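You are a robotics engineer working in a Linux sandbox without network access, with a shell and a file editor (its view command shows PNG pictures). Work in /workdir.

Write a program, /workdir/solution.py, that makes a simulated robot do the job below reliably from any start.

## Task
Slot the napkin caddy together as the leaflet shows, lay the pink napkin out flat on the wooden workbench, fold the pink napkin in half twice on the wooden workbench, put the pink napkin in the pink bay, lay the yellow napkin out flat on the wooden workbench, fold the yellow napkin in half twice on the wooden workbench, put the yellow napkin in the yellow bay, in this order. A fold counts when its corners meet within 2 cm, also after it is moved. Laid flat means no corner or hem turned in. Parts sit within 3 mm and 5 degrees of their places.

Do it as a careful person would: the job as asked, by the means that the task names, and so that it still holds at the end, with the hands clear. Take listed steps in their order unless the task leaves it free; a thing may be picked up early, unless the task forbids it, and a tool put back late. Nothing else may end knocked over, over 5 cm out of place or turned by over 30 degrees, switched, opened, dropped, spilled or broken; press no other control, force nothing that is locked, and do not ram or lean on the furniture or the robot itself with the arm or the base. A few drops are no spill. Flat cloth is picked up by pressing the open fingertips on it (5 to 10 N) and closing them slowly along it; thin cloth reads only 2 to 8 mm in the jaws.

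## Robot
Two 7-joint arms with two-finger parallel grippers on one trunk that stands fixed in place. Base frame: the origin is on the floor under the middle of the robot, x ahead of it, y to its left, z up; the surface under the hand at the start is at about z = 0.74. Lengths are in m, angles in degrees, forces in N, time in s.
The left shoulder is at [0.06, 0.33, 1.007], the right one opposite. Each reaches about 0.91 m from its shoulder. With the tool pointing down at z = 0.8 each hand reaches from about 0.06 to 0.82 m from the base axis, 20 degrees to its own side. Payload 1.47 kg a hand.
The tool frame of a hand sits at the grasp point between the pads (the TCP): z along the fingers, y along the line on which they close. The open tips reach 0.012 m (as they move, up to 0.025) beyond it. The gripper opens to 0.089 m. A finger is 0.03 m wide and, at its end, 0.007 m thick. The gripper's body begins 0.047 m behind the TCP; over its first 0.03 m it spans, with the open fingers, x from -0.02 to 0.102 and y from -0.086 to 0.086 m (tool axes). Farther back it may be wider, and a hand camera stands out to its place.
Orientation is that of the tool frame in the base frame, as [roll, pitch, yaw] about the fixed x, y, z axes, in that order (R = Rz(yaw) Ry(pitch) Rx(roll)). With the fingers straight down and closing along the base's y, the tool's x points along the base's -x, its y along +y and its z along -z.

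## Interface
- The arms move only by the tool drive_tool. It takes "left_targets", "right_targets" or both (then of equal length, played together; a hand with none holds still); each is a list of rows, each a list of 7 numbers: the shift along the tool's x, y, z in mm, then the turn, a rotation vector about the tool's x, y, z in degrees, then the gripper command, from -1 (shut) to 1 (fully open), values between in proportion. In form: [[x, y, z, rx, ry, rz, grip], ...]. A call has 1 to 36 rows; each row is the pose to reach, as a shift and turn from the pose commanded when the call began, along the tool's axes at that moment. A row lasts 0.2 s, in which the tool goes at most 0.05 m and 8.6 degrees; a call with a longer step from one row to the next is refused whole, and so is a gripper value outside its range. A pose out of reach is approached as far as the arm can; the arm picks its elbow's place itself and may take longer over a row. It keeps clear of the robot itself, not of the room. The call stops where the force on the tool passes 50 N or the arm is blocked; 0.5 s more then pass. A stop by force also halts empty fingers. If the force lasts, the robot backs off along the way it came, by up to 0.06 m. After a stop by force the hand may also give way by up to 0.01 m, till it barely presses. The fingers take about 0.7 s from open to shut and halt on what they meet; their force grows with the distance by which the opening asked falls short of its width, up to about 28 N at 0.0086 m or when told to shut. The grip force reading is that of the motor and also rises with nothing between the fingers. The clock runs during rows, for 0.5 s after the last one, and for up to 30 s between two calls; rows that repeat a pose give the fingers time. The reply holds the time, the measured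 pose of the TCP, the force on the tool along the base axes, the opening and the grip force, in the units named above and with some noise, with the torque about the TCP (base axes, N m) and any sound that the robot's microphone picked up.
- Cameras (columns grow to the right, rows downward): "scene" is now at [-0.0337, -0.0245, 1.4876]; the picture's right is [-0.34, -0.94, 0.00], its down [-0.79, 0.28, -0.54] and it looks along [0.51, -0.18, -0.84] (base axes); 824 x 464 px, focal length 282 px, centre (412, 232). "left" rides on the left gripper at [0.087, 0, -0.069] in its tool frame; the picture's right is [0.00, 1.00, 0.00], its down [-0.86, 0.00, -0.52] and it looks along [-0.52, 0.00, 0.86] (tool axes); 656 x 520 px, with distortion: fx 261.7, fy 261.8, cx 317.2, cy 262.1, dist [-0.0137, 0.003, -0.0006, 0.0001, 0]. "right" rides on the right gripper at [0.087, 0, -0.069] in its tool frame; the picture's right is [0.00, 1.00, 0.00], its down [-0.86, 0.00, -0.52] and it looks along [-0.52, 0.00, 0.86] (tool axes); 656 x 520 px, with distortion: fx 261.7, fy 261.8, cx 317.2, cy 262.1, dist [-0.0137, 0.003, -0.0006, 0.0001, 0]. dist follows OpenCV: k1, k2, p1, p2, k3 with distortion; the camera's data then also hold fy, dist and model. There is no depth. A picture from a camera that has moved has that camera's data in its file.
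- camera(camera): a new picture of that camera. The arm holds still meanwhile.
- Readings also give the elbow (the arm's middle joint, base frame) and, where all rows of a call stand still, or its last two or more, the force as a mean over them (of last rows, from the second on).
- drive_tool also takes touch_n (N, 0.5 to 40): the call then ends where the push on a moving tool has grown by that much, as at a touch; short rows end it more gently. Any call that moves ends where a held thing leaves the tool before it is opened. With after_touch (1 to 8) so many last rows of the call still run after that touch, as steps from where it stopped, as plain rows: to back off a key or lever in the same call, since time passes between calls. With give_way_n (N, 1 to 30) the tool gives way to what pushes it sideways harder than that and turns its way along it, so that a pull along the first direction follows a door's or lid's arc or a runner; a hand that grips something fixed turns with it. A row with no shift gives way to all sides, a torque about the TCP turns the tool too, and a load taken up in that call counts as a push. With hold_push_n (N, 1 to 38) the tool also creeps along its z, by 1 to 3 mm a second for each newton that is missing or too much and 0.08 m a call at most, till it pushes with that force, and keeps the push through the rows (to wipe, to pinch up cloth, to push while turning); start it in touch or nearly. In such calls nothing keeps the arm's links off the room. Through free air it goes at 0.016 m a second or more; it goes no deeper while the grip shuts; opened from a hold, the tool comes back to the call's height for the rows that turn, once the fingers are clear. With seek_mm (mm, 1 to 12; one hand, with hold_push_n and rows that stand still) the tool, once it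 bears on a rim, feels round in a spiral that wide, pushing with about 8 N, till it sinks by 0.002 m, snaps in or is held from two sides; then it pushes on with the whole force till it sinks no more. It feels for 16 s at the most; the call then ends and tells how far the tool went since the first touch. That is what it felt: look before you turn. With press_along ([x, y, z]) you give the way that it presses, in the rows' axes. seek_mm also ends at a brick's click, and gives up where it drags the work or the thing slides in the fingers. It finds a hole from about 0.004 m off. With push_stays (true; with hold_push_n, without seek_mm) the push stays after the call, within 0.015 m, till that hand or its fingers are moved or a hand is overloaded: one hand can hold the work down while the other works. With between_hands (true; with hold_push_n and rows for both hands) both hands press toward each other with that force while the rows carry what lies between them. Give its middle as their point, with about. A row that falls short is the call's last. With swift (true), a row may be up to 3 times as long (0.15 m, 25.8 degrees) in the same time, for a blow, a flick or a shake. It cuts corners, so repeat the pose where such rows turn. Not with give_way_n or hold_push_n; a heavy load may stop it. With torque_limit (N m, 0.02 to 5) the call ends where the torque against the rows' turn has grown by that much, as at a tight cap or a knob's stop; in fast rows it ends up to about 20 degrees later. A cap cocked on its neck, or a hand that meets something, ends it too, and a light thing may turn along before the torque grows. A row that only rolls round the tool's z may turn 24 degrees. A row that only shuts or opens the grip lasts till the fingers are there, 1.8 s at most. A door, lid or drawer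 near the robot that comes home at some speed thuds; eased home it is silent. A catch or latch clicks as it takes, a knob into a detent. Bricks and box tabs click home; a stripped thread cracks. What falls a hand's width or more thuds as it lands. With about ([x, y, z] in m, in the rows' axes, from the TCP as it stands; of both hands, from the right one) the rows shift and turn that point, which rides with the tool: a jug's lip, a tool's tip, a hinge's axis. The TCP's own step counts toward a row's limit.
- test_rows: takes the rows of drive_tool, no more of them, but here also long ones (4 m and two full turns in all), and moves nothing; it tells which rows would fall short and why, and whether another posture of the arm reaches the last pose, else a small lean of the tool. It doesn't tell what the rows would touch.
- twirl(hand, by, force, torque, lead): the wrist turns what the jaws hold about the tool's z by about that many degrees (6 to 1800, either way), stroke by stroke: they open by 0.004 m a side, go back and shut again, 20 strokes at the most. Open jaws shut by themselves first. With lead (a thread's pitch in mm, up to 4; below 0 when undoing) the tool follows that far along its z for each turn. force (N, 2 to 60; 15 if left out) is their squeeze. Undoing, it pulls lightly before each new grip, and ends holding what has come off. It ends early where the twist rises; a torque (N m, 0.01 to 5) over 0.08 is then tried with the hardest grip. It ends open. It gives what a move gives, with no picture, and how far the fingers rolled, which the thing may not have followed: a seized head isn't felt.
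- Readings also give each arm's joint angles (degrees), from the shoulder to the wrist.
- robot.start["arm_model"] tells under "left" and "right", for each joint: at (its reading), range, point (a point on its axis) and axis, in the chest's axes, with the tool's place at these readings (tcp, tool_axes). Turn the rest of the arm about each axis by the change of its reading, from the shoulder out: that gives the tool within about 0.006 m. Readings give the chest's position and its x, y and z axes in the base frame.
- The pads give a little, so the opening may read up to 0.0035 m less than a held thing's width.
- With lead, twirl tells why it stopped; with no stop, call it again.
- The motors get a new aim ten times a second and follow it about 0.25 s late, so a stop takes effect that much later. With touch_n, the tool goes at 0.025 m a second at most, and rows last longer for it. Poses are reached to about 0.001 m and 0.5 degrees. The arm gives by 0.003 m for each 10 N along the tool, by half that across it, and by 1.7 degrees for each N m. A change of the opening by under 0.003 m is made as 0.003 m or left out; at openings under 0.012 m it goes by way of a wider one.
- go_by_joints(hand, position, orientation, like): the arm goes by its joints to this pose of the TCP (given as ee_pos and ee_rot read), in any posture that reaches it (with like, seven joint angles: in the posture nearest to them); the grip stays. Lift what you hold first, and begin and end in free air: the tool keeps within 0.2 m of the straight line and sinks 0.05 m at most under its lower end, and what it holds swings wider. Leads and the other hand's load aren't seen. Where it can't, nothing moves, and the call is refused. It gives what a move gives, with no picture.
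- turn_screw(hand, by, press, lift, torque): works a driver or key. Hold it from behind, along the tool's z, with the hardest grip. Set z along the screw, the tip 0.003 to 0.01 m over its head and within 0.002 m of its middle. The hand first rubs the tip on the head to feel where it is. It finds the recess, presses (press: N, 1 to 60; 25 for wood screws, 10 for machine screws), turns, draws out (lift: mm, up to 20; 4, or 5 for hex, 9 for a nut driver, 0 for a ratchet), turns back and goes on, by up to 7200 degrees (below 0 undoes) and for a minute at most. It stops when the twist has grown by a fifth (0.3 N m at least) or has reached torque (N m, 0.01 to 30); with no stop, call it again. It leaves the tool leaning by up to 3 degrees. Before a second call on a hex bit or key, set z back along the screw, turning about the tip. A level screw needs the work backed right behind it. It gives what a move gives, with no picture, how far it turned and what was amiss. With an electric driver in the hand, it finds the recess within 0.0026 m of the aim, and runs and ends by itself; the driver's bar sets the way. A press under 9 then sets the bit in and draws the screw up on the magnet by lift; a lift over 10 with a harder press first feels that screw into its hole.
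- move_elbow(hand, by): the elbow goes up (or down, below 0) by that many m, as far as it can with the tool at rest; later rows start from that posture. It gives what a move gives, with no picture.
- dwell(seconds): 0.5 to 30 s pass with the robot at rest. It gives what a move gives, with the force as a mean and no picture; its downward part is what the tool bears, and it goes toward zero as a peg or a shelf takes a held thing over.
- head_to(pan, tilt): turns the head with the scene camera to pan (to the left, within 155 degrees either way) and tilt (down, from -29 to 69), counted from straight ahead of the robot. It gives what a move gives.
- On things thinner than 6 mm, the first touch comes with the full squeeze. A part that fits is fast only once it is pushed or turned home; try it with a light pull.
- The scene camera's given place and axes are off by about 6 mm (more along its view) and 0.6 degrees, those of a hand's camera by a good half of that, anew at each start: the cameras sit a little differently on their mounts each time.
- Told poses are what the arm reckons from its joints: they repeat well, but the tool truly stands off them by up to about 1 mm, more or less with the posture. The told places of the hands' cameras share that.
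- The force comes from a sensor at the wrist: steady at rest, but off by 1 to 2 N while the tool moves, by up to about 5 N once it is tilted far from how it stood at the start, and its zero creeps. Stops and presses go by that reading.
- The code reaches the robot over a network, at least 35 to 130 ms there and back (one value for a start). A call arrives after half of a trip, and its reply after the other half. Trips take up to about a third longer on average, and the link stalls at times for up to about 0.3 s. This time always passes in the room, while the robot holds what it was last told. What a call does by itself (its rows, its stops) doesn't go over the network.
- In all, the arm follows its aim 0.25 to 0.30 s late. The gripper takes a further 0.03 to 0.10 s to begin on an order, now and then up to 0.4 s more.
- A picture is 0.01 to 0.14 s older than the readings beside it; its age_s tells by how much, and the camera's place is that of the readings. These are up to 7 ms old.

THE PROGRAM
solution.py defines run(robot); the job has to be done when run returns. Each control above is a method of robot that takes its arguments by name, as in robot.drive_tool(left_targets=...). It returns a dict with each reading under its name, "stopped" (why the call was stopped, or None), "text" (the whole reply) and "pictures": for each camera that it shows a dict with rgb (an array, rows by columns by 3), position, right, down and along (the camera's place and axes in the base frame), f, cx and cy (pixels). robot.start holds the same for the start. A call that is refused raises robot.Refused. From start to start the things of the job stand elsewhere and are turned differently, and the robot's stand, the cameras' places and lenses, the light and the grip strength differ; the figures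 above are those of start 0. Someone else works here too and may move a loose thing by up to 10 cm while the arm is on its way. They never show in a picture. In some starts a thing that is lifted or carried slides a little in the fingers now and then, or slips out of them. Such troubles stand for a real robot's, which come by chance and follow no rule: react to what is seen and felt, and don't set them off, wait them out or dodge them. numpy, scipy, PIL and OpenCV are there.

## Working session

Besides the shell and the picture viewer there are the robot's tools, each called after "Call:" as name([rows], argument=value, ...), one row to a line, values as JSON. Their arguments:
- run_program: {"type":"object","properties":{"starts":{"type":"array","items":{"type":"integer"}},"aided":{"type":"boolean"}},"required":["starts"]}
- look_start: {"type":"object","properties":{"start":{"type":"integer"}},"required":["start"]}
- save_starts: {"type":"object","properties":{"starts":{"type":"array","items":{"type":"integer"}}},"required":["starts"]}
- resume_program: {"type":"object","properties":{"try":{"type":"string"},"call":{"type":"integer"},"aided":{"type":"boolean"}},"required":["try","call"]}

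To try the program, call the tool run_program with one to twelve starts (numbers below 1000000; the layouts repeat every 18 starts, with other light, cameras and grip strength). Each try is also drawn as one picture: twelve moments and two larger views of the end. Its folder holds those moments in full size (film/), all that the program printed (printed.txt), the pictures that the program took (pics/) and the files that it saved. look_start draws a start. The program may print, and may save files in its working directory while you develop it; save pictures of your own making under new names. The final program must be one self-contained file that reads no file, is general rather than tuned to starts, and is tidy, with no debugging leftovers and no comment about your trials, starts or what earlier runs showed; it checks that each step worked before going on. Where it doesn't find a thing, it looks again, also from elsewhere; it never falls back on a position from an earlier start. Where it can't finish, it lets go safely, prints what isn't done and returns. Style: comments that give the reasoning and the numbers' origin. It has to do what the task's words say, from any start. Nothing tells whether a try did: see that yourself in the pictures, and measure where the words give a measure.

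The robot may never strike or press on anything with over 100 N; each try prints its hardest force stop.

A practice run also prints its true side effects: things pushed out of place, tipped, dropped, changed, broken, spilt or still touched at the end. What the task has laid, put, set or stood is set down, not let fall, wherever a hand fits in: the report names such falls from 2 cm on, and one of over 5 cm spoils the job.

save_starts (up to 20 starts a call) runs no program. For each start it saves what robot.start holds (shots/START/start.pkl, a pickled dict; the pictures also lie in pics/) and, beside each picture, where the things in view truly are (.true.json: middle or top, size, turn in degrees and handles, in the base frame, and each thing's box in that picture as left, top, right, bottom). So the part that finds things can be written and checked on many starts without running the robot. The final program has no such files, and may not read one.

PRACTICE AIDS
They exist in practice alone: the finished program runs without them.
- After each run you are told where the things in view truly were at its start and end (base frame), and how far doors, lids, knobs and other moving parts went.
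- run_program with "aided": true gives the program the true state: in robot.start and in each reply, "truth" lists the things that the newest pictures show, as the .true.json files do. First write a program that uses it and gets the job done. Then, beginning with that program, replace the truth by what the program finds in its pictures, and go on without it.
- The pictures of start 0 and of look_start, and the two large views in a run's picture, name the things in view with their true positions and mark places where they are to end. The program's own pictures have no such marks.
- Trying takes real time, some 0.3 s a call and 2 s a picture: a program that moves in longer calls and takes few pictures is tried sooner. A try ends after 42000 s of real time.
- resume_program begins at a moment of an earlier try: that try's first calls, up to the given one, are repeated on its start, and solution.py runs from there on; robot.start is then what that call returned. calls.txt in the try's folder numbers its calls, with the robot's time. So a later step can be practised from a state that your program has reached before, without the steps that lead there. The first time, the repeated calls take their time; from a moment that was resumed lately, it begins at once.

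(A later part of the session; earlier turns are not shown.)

```bash
cd /workdir; ls -la . dev; wc -l solution.py dev/p*.py; grep -n "SPREAD = \|HELD_AT\|range(12, 70, 3)\|SOUND_LIP =\|green < -0.48" solution.py dev/p*.py; ls runs | tail -30
```

```text
.:
total 208
drwxr-xr-x  17 agent agent   4096 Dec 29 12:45 .
drwxr-xr-x  22 root  root    4096 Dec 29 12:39 ..
drwxr-xr-x   2 agent agent   4096 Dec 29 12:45 dev
drwxr-xr-x   2 agent agent   4096 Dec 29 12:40 dev_backup_050
drwxr-xr-x   2 agent agent   4096 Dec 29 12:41 dev_backup_051
drwxr-xr-x   2 agent agent   4096 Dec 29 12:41 dev_backup_052
drwxr-xr-x   2 agent agent   4096 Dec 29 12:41 dev_backup_054
drwxr-xr-x   2 agent agent   4096 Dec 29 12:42 dev_backup_056
drwxr-xr-x   2 agent agent   4096 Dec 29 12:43 dev_backup_057
drwxr-xr-x   2 agent agent   4096 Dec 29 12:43 dev_backup_058
drwxr-xr-x   2 agent agent   4096 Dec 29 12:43 dev_backup_062
drwxr-xr-x   2 agent agent   4096 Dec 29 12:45 dev_backup_063
drwxr-xr-x   2 agent agent   4096 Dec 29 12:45 dev_backup_064
drwxr-xr-x   2 agent agent   4096 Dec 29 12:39 pics
drwxr-xr-x 214 agent agent  12288 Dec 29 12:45 runs
drwxr-xr-x  20 agent agent   4096 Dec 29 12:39 shots
-rw-r--r--   1 agent agent 120402 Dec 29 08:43 solution.py
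drwxr-xr-x   3 agent agent   4096 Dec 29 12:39 start0

dev:
total 17672
drwxr-xr-x  2 agent agent    4096 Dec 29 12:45 .
drwxr-xr-x 17 agent agent    4096 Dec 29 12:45 ..
-rw-r--r--  1 agent agent 2423852 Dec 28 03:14 all0.png
-rw-r--r--  1 agent agent 2373861 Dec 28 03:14 all1.png
-rw-r--r--  1 agent agent    1155 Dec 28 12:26 b1.py
-rw-r--r--  1 agent agent     887 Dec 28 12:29 b2.py
-rwxr-xr-x  1 agent agent     197 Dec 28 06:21 b9.sh
-rw-r--r--  1 agent agent    4143 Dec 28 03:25 base0.py
-rwxr-xr-x  1 agent agent     215 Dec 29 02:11 bf.sh
-rwxr-xr-x  1 agent agent     182 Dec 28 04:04 build.sh
-rw-r--r--  1 agent agent     694 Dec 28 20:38 c1.py
-rw-r--r--  1 agent agent    1231 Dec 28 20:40 c2.py
-rw-r--r--  1 agent agent    1448 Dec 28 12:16 corners.py
-rw-r--r--  1 agent agent    1078 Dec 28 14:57 ctrace.py
-rw-r--r--  1 agent agent    3545 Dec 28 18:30 dbg.py
-rw-r--r--  1 agent agent     447 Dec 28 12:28 ed.py
-rw-r--r--  1 agent agent    1438 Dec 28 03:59 evalc.py
-rw-r--r--  1 agent agent    5401 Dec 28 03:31 exp1.py
-rw-r--r--  1 agent agent     810 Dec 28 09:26 exp10.py
-rw-r--r--  1 agent agent    1055 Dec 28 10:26 exp11.py
-rw-r--r--  1 agent agent     115 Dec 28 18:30 exp12.py
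-rw-r--r--  1 agent agent    1084 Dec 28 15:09 exp13.py
-rw-r--r--  1 agent agent    1525 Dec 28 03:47 exp2.py
-rw-r--r--  1 agent agent    2874 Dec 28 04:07 exp3.py
-rw-r--r--  1 agent agent     175 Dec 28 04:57 exp4.py
-rw-r--r--  1 agent agent    2338 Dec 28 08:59 exp45.py
-rw-r--r--  1 agent agent    1607 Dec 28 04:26 exp5.py
-rw-r--r--  1 agent agent    1619 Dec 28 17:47 exp55.py
-rw-r--r--  1 agent agent     733 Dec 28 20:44 exp57.py
-rw-r--r--  1 agent agent     807 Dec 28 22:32 exp58.py
-rw-r--r--  1 agent agent    1430 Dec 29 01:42 exp59.py
-rw-r--r--  1 agent agent    1577 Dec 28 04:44 exp6.py
-rw-r--r--  1 agent agent    1141 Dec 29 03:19 exp60.py
-rw-r--r--  1 agent agent     871 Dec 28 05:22 exp7.py
-rw-r--r--  1 agent agent     633 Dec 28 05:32 exp8.py
-rw-r--r--  1 agent agent    1026 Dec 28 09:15 exp9.py
-rw-r--r--  1 agent agent 3246397 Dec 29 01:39 f1.pkl
-rw-r--r--  1 agent agent     894 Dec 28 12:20 f1.py
-rw-r--r--  1 agent agent 5585148 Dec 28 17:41 f2.pkl
-rw-r--r--  1 agent agent    1904 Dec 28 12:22 f2.py
-rw-r--r--  1 agent agent    1319 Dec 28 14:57 f3.py
-rw-r--r--  1 agent agent    1983 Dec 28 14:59 f4.py
-rw-r--r--  1 agent agent    1287 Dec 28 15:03 f5.py
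-rw-r--r--  1 agent agent    1462 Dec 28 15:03 f6.py
-rw-r--r--  1 agent agent    1858 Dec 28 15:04 f7.py
-rw-r--r--  1 agent agent    2320 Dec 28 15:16 f8.py
-rw-r--r--  1 agent agent    1380 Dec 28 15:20 f9.py
-rw-r--r--  1 agent agent    1947 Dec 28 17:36 g1.py
-rw-r--r--  1 agent agent     952 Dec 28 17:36 g2.py
-rw-r--r--  1 agent agent     731 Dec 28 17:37 g3.py
-rw-r--r--  1 agent agent     665 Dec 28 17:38 g4.py
-rw-r--r--  1 agent agent    1106 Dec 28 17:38 g5.py
-rw-r--r--  1 agent agent    1927 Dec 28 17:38 g6.py
-rw-r--r--  1 agent agent    1598 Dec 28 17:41 h1.py
-rw-r--r--  1 agent agent    1143 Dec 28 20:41 h10.py
-rw-r--r--  1 agent agent    1024 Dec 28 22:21 h11.py
-rw-r--r--  1 agent agent    1018 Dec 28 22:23 h12.py
-rw-r--r--  1 agent agent    1617 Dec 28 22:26 h13.py
-rw-r--r--  1 agent agent     907 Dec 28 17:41 h2.py
-rw-r--r--  1 agent agent     794 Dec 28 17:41 h3.py
-rw-r--r--  1 agent agent     864 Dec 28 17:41 h4.py
-rw-r--r--  1 agent agent     707 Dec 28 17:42 h5.py
-rw-r--r--  1 agent agent    1267 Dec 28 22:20 h6.py
-rw-r--r--  1 agent agent     731 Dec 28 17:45 h7.py
-rw-r--r--  1 agent agent    3163 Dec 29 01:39 h8.py
-rw-r--r--  1 agent agent     577 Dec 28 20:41 h9.py
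-rw-r--r--  1 agent agent     990 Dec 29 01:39 k1.py
-rw-r--r--  1 agent agent    1230 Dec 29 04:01 k2.py
-rw-r--r--  1 agent agent    1145 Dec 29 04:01 k3.py
-rwxr-xr-x  1 agent agent     302 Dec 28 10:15 lg.sh
-rw-r--r--  1 agent agent     783 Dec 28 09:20 lib.py
-rw-r--r--  1 agent agent    1224 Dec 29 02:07 loc.py
-rw-r--r--  1 agent agent    1341 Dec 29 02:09 loc2.py
-rw-r--r--  1 agent agent    1292 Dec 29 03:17 loc3.py
-rw-r--r--  1 agent agent    1365 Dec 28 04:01 m1.py
-rw-r--r--  1 agent agent     837 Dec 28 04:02 m2.py
-rw-r--r--  1 agent agent    1503 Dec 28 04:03 m3.py
-rw-r--r--  1 agent agent     960 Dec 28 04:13 m4.py
-rw-r--r--  1 agent agent    4170 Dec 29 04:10 mock.py
-rw-r--r--  1 agent agent     774 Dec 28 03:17 mont.py
-rw-r--r--  1 agent agent    1066 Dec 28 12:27 moved.py
-rwxr-xr-x  1 agent agent     567 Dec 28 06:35 multi.sh
-rw-r--r--  1 agent agent   15634 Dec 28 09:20 old_p7.py
-rw-r--r--  1 agent agent    8224 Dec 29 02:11 p1_core.py
-rw-r--r--  1 agent agent    5973 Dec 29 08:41 p2_camera.py
-rw-r--r--  1 agent agent    3867 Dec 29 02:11 p3_hands.py
-rw-r--r--  1 agent agent   10485 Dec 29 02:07 p4_shapes.py
-rw-r--r--  1 agent agent    3409 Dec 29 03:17 p4b_stray.py
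-rw-r--r--  1 agent agent   25088 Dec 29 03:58 p5_assembly.py
-rw-r--r--  1 agent agent   10669 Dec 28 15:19 p6_outline.py
-rw-r--r--  1 agent agent   15634 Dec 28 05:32 p7_cloth.py
-rw-r--r--  1 agent agent   28641 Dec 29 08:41 p7_flatten.py
-rw-r--r--  1 agent agent   17332 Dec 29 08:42 p8_fold.py
-rw-r--r--  1 agent agent    1621 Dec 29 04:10 p9_run.py
-rw-r--r--  1 agent agent   18627 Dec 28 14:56 s052.txt
-rw-r--r--  1 agent agent    1360 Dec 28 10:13 sh2.py
-rw-r--r--  1 agent agent    1186 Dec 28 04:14 sheet.py
-rw-r--r--  1 agent agent    1207 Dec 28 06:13 show.py
-rw-r--r--  1 agent agent     730 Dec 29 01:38 slips.py
-rw-r--r--  1 agent agent    1708 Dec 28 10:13 sum.py
-rw-r--r--  1 agent agent    1127 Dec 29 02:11 t1.py
-rw-r--r--  1 agent agent    2542 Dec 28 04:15 t2.py
-rw-r--r--  1 agent agent    1252 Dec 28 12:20 t20.py
-rw-r--r--  1 agent agent     732 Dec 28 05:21 t3.py
-rw-r--r--  1 agent agent    1162 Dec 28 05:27 t4.py
-rw-r--r--  1 agent agent    1170 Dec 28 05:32 t5.py
-rw-r--r--  1 agent agent     942 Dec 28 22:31 t57.py
-rw-r--r--  1 agent agent    1744 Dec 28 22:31 t58.py
-rw-r--r--  1 agent agent     995 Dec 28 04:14 tools.py
-rw-r--r--  1 agent agent    1891 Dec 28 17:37 uvw.py
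-rw-r--r--  1 agent agent 2120067 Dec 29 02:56 v.png
-rw-r--r--  1 agent agent  913705 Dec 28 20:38 v1.png
-rw-r--r--  1 agent agent  812259 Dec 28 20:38 v2.png
-rw-r--r--  1 agent agent   10713 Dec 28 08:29 xc.py
-rw-r--r--  1 agent agent     374 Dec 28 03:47 xlib.py
-rw-r--r--  1 agent agent    1362 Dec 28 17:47 xr.py
-rw-r--r--  1 agent agent    1203 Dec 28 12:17 zoomc.py
  2231 solution.py
   180 dev/p1_core.py
   129 dev/p2_camera.py
    93 dev/p3_hands.py
   180 dev/p4_shapes.py
    53 dev/p4b_stray.py
   494 dev/p5_assembly.py
   188 dev/p6_outline.py
   286 dev/p7_cloth.py
   497 dev/p7_flatten.py
   286 dev/p8_fold.py
    38 dev/p9_run.py
  4655 total
solution.py:304:    return {"pink": lit & (red - green > 0.45) & (red > 0.08) | (rgb[..., 0] > 250) & (rgb[..., 1] < 230) & (green < -0.48),
solution.py:1324:SOUND_LIP = 0.0035          # least height at a corner: an ironed lip stands up to 10 mm high
solution.py:1329:SPREAD = 0.85               # share of its area from which a napkin shows all four hems
solution.py:1578:    for along in range(12, 70, 3):
solution.py:1823:HELD_AT = 0.058             # from its corners, while the right hand carries a folded napkin
solution.py:1985:    worker.travel({"right": hold("right", -0.05, HELD_AT, 0.07)})
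solution.py:1986:    worker.go("right", hold("right", 0.018, HELD_AT, 0.07), step=0.02)
solution.py:2014:    middle = middle - (HALF / 2 - HELD_AT) * away
solution.py:2222:    global HELD_AT
solution.py:2224:    HELD_AT=0.058 if DBG.get('bad48') or DBG['ho']%3==0 else 0.048
solution.py:2225:    log('NOTE held at',HELD_AT); ok=_ho(worker,depth)
solution.py:2226:    if not ok and HELD_AT<0.05: DBG['bad48']=True
dev/p2_camera.py:124:    return {"pink": lit & (red - green > 0.45) & (red > 0.08) | (rgb[..., 0] > 250) & (rgb[..., 1] < 230) & (green < -0.48),
dev/p7_flatten.py:7:SOUND_LIP = 0.0035          # least height at a corner: an ironed lip stands up to 10 mm high
dev/p7_flatten.py:12:SPREAD = 0.85               # share of its area from which a napkin shows all four hems
dev/p7_flatten.py:261:    for along in range(12, 70, 3):
dev/p8_fold.py:9:HELD_AT = 0.058             # from its corners, while the right hand carries a folded napkin
dev/p8_fold.py:171:    worker.travel({"right": hold("right", -0.05, HELD_AT, 0.07)})
dev/p8_fold.py:172:    worker.go("right", hold("right", 0.018, HELD_AT, 0.07), step=0.02)
dev/p8_fold.py:200:    middle = middle - (HALF / 2 - HELD_AT) * away
062_start1
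062_start14
062_start3
062_start5
062_start7
062_start9
063_start168
063_start169
063_start170
063_start171
063_start172
063_start173
063_start174
063_start175
063_start176
063_start177
063_start178
063_start179
064_start180
064_start181
064_start182
064_start183
064_start184
064_start185
064_start186
064_start187
064_start188
064_start189
064_start190
064_start191
```

```bash
cd /workdir; ls -la runs/064_start180 runs/063_start168 runs/062_start1 | head -60; df -h /workdir | tail -1; cat dev/p1_core.py dev/p2_camera.py dev/p3_hands.py
```

```text
runs/062_start1:
total 25360
drwxr-xr-x   2 agent agent    4096 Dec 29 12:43 .
drwxr-xr-x 214 agent agent   12288 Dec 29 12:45 ..
-rw-r--r--   1 agent agent    5861 Jan  1  1970 calls.txt
-rw-r--r--   1 agent agent 1277868 Jan  1  1970 film.png
-rw-r--r--   1 agent agent   41918 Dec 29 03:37 log.txt
-rw-r--r--   1 agent agent       0 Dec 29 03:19 printed.txt
-rw-r--r--   1 agent agent  118042 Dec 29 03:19 solution.py
-rw-r--r--   1 agent agent    3599 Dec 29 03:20 v001.pkl
-rw-r--r--   1 agent agent  526769 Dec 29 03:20 v001.png
-rw-r--r--   1 agent agent    3760 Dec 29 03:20 v002.pkl
-rw-r--r--   1 agent agent  403019 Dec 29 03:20 v002.png
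-rw-r--r--   1 agent agent    3659 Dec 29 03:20 v003.pkl
-rw-r--r--   1 agent agent  404763 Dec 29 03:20 v003.png
-rw-r--r--   1 agent agent    3879 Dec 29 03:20 v004.pkl
-rw-r--r--   1 agent agent  435683 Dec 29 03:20 v004.png
-rw-r--r--   1 agent agent    3780 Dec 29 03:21 v005.pkl
-rw-r--r--   1 agent agent  349919 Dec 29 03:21 v005.png
-rw-r--r--   1 agent agent    3879 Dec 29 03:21 v006.pkl
-rw-r--r--   1 agent agent  427635 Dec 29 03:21 v006.png
-rw-r--r--   1 agent agent    3659 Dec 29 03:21 v007.pkl
-rw-r--r--   1 agent agent  391834 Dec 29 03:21 v007.png
-rw-r--r--   1 agent agent    3881 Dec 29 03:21 v008.pkl
-rw-r--r--   1 agent agent  413851 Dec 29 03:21 v008.png
-rw-r--r--   1 agent agent    3537 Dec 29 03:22 v009.pkl
-rw-r--r--   1 agent agent  388001 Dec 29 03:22 v009.png
-rw-r--r--   1 agent agent    3661 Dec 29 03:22 v010.pkl
-rw-r--r--   1 agent agent  354367 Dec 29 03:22 v010.png
-rw-r--r--   1 agent agent    3636 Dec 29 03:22 v011.pkl
-rw-r--r--   1 agent agent  395924 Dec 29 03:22 v011.png
-rw-r--r--   1 agent agent    3881 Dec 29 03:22 v012.pkl
-rw-r--r--   1 agent agent  396493 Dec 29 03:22 v012.png
-rw-r--r--   1 agent agent    3528 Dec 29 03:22 v013.pkl
-rw-r--r--   1 agent agent  527132 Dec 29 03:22 v013.png
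-rw-r--r--   1 agent agent    3760 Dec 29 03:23 v014.pkl
-rw-r--r--   1 agent agent  377119 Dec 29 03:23 v014.png
-rw-r--r--   1 agent agent    3537 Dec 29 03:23 v015.pkl
-rw-r--r--   1 agent agent  392683 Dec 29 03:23 v015.png
-rw-r--r--   1 agent agent    3760 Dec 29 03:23 v016.pkl
-rw-r--r--   1 agent agent  400395 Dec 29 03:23 v016.png
-rw-r--r--   1 agent agent    3661 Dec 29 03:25 v017.pkl
-rw-r--r--   1 agent agent  381391 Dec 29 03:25 v017.png
-rw-r--r--   1 agent agent    3661 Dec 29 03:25 v018.pkl
-rw-r--r--   1 agent agent  388869 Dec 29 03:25 v018.png
-rw-r--r--   1 agent agent    3661 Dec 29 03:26 v019.pkl
-rw-r--r--   1 agent agent  398334 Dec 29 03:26 v019.png
-rw-r--r--   1 agent agent    3760 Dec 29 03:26 v020.pkl
-rw-r--r--   1 agent agent  409293 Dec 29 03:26 v020.png
-rw-r--r--   1 agent agent    3760 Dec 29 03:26 v021.pkl
-rw-r--r--   1 agent agent  403249 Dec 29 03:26 v021.png
-rw-r--r--   1 agent agent    3760 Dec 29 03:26 v022.pkl
-rw-r--r--   1 agent agent  405913 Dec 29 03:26 v022.png
-rw-r--r--   1 agent agent    3760 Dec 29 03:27 v023.pkl
-rw-r--r--   1 agent agent  394030 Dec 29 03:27 v023.png
-rw-r--r--   1 agent agent    3760 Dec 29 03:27 v024.pkl
-rw-r--r--   1 agent agent  404690 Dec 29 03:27 v024.png
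-rw-r--r--   1 agent agent    3881 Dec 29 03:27 v025.pkl
-rw-r--r--   1 agent agent  412187 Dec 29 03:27 v025.png
-rw-r--r--   1 agent agent    3881 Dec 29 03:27 v026.pkl
/dev/vda        252G  5.6G   76G   7% /
import itertools

import cv2
import numpy as np
from scipy import ndimage
from scipy.optimize import least_squares
from scipy.spatial import cKDTree
from scipy.spatial.transform import Rotation

HANDS = ("left", "right")
SHOULDER = {"left": np.array([0.06, 0.33]), "right": np.array([0.06, -0.33])}
FULL_GAP = 0.089                            # the gripper's widest opening
TIP_REACH = 0.025                           # beyond the TCP, at all openings up to 0.04
CAMERA_IN_TOOL = np.array([0.087, 0.0, -0.069])
FINGERS_DOWN = np.diag([-1.0, 1.0, -1.0])   # tool axes at yaw 0: the camera is on the robot's side
KEEP = np.nan                               # in a pose: leave this number as it is


class Failed(Exception):
    """A step that could not be done; the message says which."""


def unit(v):
    return np.asarray(v, float) / max(np.linalg.norm(v), 1e-12)


def heading(v):
    return np.degrees(np.arctan2(v[1], v[0]))


def direction(degrees):
    return np.array([np.cos(np.radians(degrees)), np.sin(np.radians(degrees))])


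def wrap(degrees, period=360.0):
    return (degrees + period / 2) % period - period / 2


def turn_z(degrees):
    return Rotation.from_euler("z", degrees, degrees=True).as_matrix()


def pose(xy=(KEEP, KEEP), z=KEEP, yaw=KEEP, pitch=KEEP, roll=KEEP, gap=KEEP):
    """A hand's pose as 7 numbers. Yaw is not wrapped, so that it also tells the wrist's winding;
    pitch leans the fingers to the camera's side, roll along the closing line; gap 0 is shut."""
    return np.array([xy[0], xy[1], z, yaw, pitch, roll, gap], float)


def tool_axes(q):
    return Rotation.from_euler("ZYX", [q[3], q[4], -q[5]], degrees=True).as_matrix() @ FINGERS_DOWN


def tip_reach(gap):
    """How far the fingertips stand out beyond the TCP, measured by touching the bench."""
    return np.interp(gap, (0, 0.02, 0.04, 0.06, FULL_GAP), (0.0247, 0.0257, 0.0242, 0.0214, 0.0122))


def wrist_middle(hand, xy):
    """The yaw at which the last joint is in the middle of its range: camera away from the shoulder."""
    return heading(np.asarray(xy[:2]) - SHOULDER[hand]) + (180.0 if hand == "left" else -180.0)


class Arms:
    """Moves the hands through poses in the base frame and keeps the newest readings."""

    def __init__(self, robot):
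        self.robot = robot
        self.reading = robot.start if "left_ee_pos" in robot.start else robot.dwell(seconds=0.5)
        self.gap = {h: self.opening(h) * (self.opening(h) > 0.012) for h in HANDS}
        self.aim = {h: self.at(h) for h in HANDS}

    def opening(self, hand):
        return self.reading[hand + "_opening"]

    def force(self, hand):
        return np.array(self.reading.get(hand + "_mean force", self.reading[hand + "_contact_force"]))

    def push(self, hands, newtons):
        """What hands that are in free air now will read when they press down so hard: the zero creeps by up to 3 N."""
        return newtons + float(np.clip(np.mean([self.force(h)[2] for h in hands]), 1 - newtons, 4))

    def torque(self, hand):
        return np.array(self.reading[hand + "_ft_torque"])

    def axes(self, hand):
        return Rotation.from_euler("xyz", self.reading[hand + "_ee_rot"], degrees=True).as_matrix()

    def at(self, hand):
        """The measured pose, with the yaw unwrapped by the last joint's angle."""
        place = np.array(self.reading[hand + "_ee_pos"])
        yaw, pitch, roll = Rotation.from_matrix(self.axes(hand) @ FINGERS_DOWN).as_euler("ZYX", degrees=True)
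        wrist = self.reading[hand + "_joint angles"][6]
        near = wrist_middle(hand, place) + (wrist if hand == "left" else -wrist)
        return pose(place, place[2], near + wrap(yaw - near), pitch, -roll, self.gap[hand])

    def arrived(self, hand, planned=None):
        """Keeps track of the commanded pose, from which rows count. The tool lands up to 0.5 mm and
        0.25 degrees beside it, anew each time, so the readings only correct it by a third."""
        self.aim[hand] = self.at(hand)
        if planned is not None:
            off = self.aim[hand] - planned
            if np.abs(off[:3]).max() < 0.0015 and np.abs(off[3:6]).max() < 0.7:
                self.aim[hand] = planned + off / 3

    def rows(self, hand, poses):
        origin, axes = self.aim[hand][:3], tool_axes(self.aim[hand])
        return [[*(axes.T @ (q[:3] - origin) * 1000),
                 *Rotation.from_matrix(axes.T @ tool_axes(q)).as_rotvec(degrees=True),
                 float(np.clip(2 * q[6] / FULL_GAP - 1, -1, 1))] for q in poses]

    def sample(self, paths, step, turn):
        """Cuts the hands' paths into rows that are played together. The gap changes at the
        start of a leg, since in-between openings under 12 mm make the fingers open again."""
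        last = {h: self.aim[h] for h in paths}
        samples = {h: [] for h in paths}
        for leg in zip(*paths.values()):
            goal = {h: np.where(np.isnan(q), last[h], q) for h, q in zip(paths, leg)}
            change = [goal[h] - last[h] for h in paths]
            count = max(max(np.linalg.norm(d[:3]) / step, np.linalg.norm(d[3:6]) / turn) for d in change)
            count = max(1, int(np.ceil(count - 1e-6)))
            for h in paths:
                part = np.linspace(last[h], goal[h], count + 1)[1:]
                part[:, 6] = goal[h][6]
                samples[h].extend(part)
            last = goal
        return samples

    def move(self, paths, step=0.04, turn=7.0, again=True, **options):
        """Plays {hand: [poses]}; step and turn are per row of 0.2 s. Returns why it stopped, or None."""
        rest = paths
        while all(rest.values()):
            # A call has 36 rows. The rest is cut anew, since a hand may have fallen short.
            samples = self.sample(rest, step, turn)
            part, rest = {h: samples[h][:36] for h in paths}, {h: samples[h][36:] for h in paths}
            self.reading = self.robot.drive_tool(**{h + "_targets": self.rows(h, part[h]) for h in paths}, **options)
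            for h in paths:
                self.gap[h] = part[h][-1][6]
                self.arrived(h, None if self.reading["stopped"] else part[h][-1])
            if self.reading["stopped"]:
                return self.reading["stopped"]
        # After a press the commanded pose lies some mm inside the work, so the next move falls short once.
        ends = {h: [samples[h][-1]] for h in paths}
        if again and not options and any(np.linalg.norm(self.aim[h][:3] - ends[h][0][:3]) > 0.003 for h in paths):
            return self.move(ends, again=False)
        return None

    def go(self, hand, *poses, **options):
        return self.move({hand: poses}, **options)

    def shift(self, hand, by, **options):
        goal = self.aim[hand].copy()
        goal[:3] += by
        return self.go(hand, goal, **options)

    def still(self, gaps, **options):
        """Rows that stand still and only set the gaps: {hand: [gap, ...]}."""
        rows = {h + "_targets": [[0] * 6 + [float(np.clip(2 * g / FULL_GAP - 1, -1, 1))] for g in gaps[h]] for h in gaps}
        self.reading = self.robot.drive_tool(**rows, **options)
        for h in gaps:
            self.gap[h] = self.aim[h][6] = gaps[h][-1]
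            self.arrived(h, None if options else self.aim[h])
        return self.reading["stopped"]

    def swing(self, hand, goal):
        """To a pose by the joints, elbow straight up. Rows alone let the elbow wander, and near the
        shoulder that can leave the first joint at its end."""
        mirror = 1 if hand == "right" else -1
        like = [mirror * heading(goal[:2] - SHOULDER[hand]), 20, 0, 100, 0, 70, mirror * (wrist_middle(hand, goal) - goal[3])]
        turn = Rotation.from_matrix(tool_axes(goal)).as_euler("xyz", degrees=True)
        try:
            self.reading = self.robot.go_by_joints(hand=hand, position=goal[:3].tolist(), orientation=turn.tolist(), like=like)
            self.arrived(hand, np.append(goal[:6], self.gap[hand]))
        except self.robot.Refused:
            self.go(hand, goal)

    def rest(self, seconds=0.5):
        self.reading = self.robot.dwell(seconds=seconds)

    def picture(self, camera):
        return self.robot.camera(camera=camera)["pictures"][camera]


class Frame:
    """A rigid placement: an origin and three axes (columns) in the base frame."""

    def __init__(self, origin, axes):
        self.origin, self.axes = np.array(origin, float), axes

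    @classmethod
    def level(cls, xy, z, yaw):
        return cls([xy[0], xy[1], z], turn_z(yaw))

    @property
    def xy(self):
        return self.origin[:2]

    @property
    def yaw(self):
        return heading(self.axes[:, 0])

    def out(self, local):
        return self.origin + np.asarray(local, float) @ self.axes.T

    def into(self, points):
        return (np.asarray(points, float) - self.origin) @ self.axes

    def nudged(self, six):
        """Shifted (mm) and turned (degrees) along and about its own axes."""
        return Frame(self.out(np.asarray(six[:3]) / 1000), self.axes @ Rotation.from_rotvec(six[3:], degrees=True).as_matrix())

    def carried(self, before, after):
        """Where this frame gets to if it rides on something that goes from before to after."""
        return Frame(after.out(before.into(self.origin)), after.axes @ before.axes.T @ self.axes)


class View:
    """One picture with its camera: maps between base-frame points and pixels."""

    def __init__(self, picture, camera="scene", mount=np.zeros(6)):
        self.rgb, self.camera = picture["rgb"], camera
        axes = np.column_stack([picture["right"], picture["down"], picture["along"]])
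        self.told = Frame(picture["position"], Rotation.from_matrix(axes).as_matrix())
        self.frame = self.told.nudged(mount)
        self.lens = np.array([[picture["f"], 0, picture["cx"]], [0, picture.get("fy", picture["f"]), picture["cy"]], [0, 0, 1]])
        self.dist = np.array(picture.get("dist", np.zeros(5)), float)
        self.smooth = cv2.GaussianBlur(self.rgb.astype(np.float32), (0, 0), 0.7)
        self.wood = wood_hue(self.rgb)

    def project(self, points):
        local = self.frame.into(points)
        depth = np.maximum(local[..., 2], 1e-4)
        x, y = np.clip(local[..., 0] / depth, -2, 2), np.clip(local[..., 1] / depth, -2, 2)
        k1, k2, p1, p2, k3 = self.dist
        r2 = x * x + y * y
        radial = 1 + r2 * (k1 + r2 * (k2 + r2 * k3))
        u = x * radial + 2 * p1 * x * y + p2 * (r2 + 2 * x * x)
        v = y * radial + p1 * (r2 + 2 * y * y) + 2 * p2 * x * y
        return np.stack([u * self.lens[0, 0] + self.lens[0, 2], v * self.lens[1, 1] + self.lens[1, 2]], -1)

    def sees(self, pixels):
        """True where a pixel is in the picture and clear of the hand's own wide-open fingers."""
        u, v = pixels[..., 0], pixels[..., 1]
        inside = (u > 1) & (v > 1) & (u < self.rgb.shape[1] - 2) & (v < self.rgb.shape[0] - 2)
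        if self.camera == "scene":
            return inside
        # The open fingers rise from row 440 to row 295, 85 to 190 px either side of the middle.
        side = np.abs(u - self.lens[0, 2])
        return inside & (v < 440) & ((v < 290) | (side < 75) | (side > 150 + 1.1 * (v - 290)))

    def rays(self, pixels):
        flat = cv2.undistortPoints(np.asarray(pixels, float).reshape(-1, 1, 2), self.lens, self.dist).reshape(-1, 2)
        return np.column_stack([flat, np.ones(len(flat))]) @ self.frame.axes.T

    def on_plane(self, pixels, z):
        rays = self.rays(pixels)
        return self.frame.origin + rays * ((z - self.frame.origin[2]) / rays[:, 2])[:, None]


class TopView:
    """A picture redrawn as a map of a level plane: rows run along x, columns along y."""

    def __init__(self, view, centre, half, z, cell=0.001):
        self.view, self.cell, self.z = view, cell, z
        self.corner = np.asarray(centre[:2]) - half
        count = (2 * np.broadcast_to(half, 2) / cell).astype(int)
        grid = self.place(np.moveaxis(np.indices(count), 0, -1))
        pixels = view.project(np.dstack([grid, np.full(count, z)])).astype(np.float32)
        self.rgb = cv2.remap(view.rgb, pixels[..., 0], pixels[..., 1], cv2.INTER_CUBIC)
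        self.seen = view.sees(pixels)
        self.wood = view.wood
        self.grid = grid

    def place(self, cells):
        return self.corner + np.asarray(cells) * self.cell

    def sample(self, image, places):
        cells = (np.asarray(places) - self.corner) / self.cell
        return ndimage.map_coordinates(image.astype(np.float32), np.moveaxis(cells, -1, 0), order=1)


def hues(rgb, blur=0.8):
    """Log ratios red/green and green/blue: shade leaves them alone, a colour cast only shifts them."""
    logs = np.log(cv2.GaussianBlur(rgb.astype(np.float32), (0, 0), blur) + 4.0)
    return logs[..., 0] - logs[..., 1], logs[..., 1] - logs[..., 2]


def wood_hue(rgb):
    """The bench's two ratios and its brightness in this picture; it is the commonest tan thing in view."""
    red, green = hues(rgb)
    tan = (red > 0.05) & (red < 0.4) & (green > 0.18) & (green < 0.58) & (rgb.max(2) > 60)
    if tan.sum() < 500:
        return 0.2, 0.37, 130.0
    return np.median(red[tan]), np.median(green[tan]), np.median(rgb[..., 1][tan])


def colour_masks(rgb, wood):
    """Sorts pixels by their ratios, counted from the bench's: pink is at (+0.4, -0.55), yellow at
    (0, +0.5), teal at (-1, -0.3), white and grey at (-0.18, -0.31). The cuts lie half way. In bright
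    light yellow clips in red and green, which takes it as far as (-0.3, +0.3), and pink clips in red."""
    red, green = hues(rgb)
    red, green, light = red - wood[0], green - wood[1], rgb[..., 1] / wood[2]
    lit = rgb.max(2) > 30
    plain = lit & (np.abs(red + 0.18) < 0.13) & (np.abs(green + 0.33) < 0.17)
    return {"pink": lit & (red - green > 0.45) & (red > 0.08) | (rgb[..., 0] > 250) & (rgb[..., 1] < 230) & (green < -0.48),
            "yellow": lit & (red - green < -0.25) & (red > -0.4) & (green > 0.22),
            "teal": lit & (red < -0.55) & (green < 0),
            "wood": lit & (np.abs(red) < 0.13) & (np.abs(green) < 0.17),
            "white": plain & (light > 0.95),
            "grey": plain & (light <= 0.95)}


BENCH = 0.74
TRAVEL_Z = 0.93             # a board in the hand then clears the divider's top (0.848) by 15 mm
PARKING = {"left": pose((0.27, 0.47), 1.0, 110.0, 0, 0), "right": pose((0.27, -0.55), 1.0, -110.0, 0, 0)}


def other(hand):
    return HANDS[hand == "left"]


def reach_left(hand, q):
    """Metres of reach to spare. From the arm model: the wrist's centre is 0.247 behind the TCP and
    0.076 beside the tool's axis, and upper arm and forearm span 0.645."""
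    along = tool_axes(q)[:, 2]
    wrist = q[:3] - 0.247 * along - [*SHOULDER[hand], 1.007]
    return 0.645 - np.hypot(np.linalg.norm(wrist - (wrist @ along) * along) - 0.076, wrist @ along)


def room_left(hand, q):
    """Metres to spare toward the shoulder: the elbow folds no further than to 0.18 from it at the
    bench's level, and to 0.12 at 0.3 above."""
    wrist = q[:2] - 0.247 * tool_axes(q)[:2, 2]
    return np.linalg.norm(wrist - SHOULDER[hand]) - np.interp(q[2], (0.766, 1.05), (0.18, 0.12))


def reachable(hand, q, room=0.005):
    return reach_left(hand, q) > 0.008 and room_left(hand, q) > room and abs(q[3] - wrist_middle(hand, q)) < 168


def wound(hand, xy, yaw, period=360.0):
    """Of the yaws that differ by whole periods, the one that leaves the wrist most room."""
    middle = wrist_middle(hand, xy)
    return middle + wrap(yaw - middle, period)


def pose_of(hand, tool, gap=0.0):
    """The pose in which a hand's tool has that frame."""
    yaw, pitch, roll = Rotation.from_matrix(tool.axes @ FINGERS_DOWN).as_euler("ZYX", degrees=True)
    return pose(tool.xy, tool.origin[2], wound(hand, tool.xy, yaw), pitch, -roll, gap)


def look_pose(hand, xy, height, yaw, pitch=13.0):
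    """The camera above a place, or as near to that as the arm gets. Leaning by 13 degrees puts
    the place in the middle of that part of the picture which the fingers leave free."""
    q = pose(xy, BENCH + height, yaw, pitch, 0, FULL_GAP)
    q[:3] -= tool_axes(q) @ CAMERA_IN_TOOL
    while reach_left(hand, q) < 0.015:
        q[:2] += 0.01 * unit(SHOULDER[hand] - q[:2])
    while room_left(hand, q) < 0.01:
        q[0] += 0.01
    return q


class Worker(Arms):
    """The arms with their cameras, and what has been learnt about the bench so far."""

    def __init__(self, robot):
        super().__init__(robot)
        self.mounts = {camera: np.zeros(6) for camera in (*HANDS, "scene")}
        self.parked = set()
        self.caddy = None
        self.last_seen = {}
        self.astray = None          # where a part left the hand short of its seat

    def tool(self, hand):
        return Frame(self.at(hand)[:3], self.axes(hand))

    def view(self, camera):
        return View(self.picture(camera), camera, self.mounts[camera])

    def travel(self, goals, height=TRAVEL_Z):
        """Empty hands go up, across and down to {hand: pose}."""
        self.parked -= set(goals)
        far = [h for h, q in goals.items() if np.linalg.norm(q[:2] - self.aim[h][:2]) > 0.1 or abs(q[3] - self.aim[h][3]) > 40]
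        low = [h for h in goals if self.aim[h][2] < (height if h in far else min(height, goals[h][2])) - 0.01]
        if low:
            self.move({h: [pose(z=height)] for h in low})
        for h in far:
            self.swing(h, np.where(np.arange(7) == 2, max(height, goals[h][2]), goals[h]))
        return self.move({h: [pose(q, max(q[2], self.aim[h][2]), *q[3:]), q, q] for h, q in goals.items()})

    def park(self, *hands):
        goals = {h: PARKING[h] for h in hands if h not in self.parked}
        if goals:
            self.travel(goals)
            self.parked |= set(goals)

    def look(self, hand, xy, height, yaw, pitch=13.0):
        """A picture from above a place, with the other hand out of the way."""
        self.park(other(hand))
        self.travel({hand: look_pose(hand, xy, height, yaw, pitch)})
        return self.view(hand)
```

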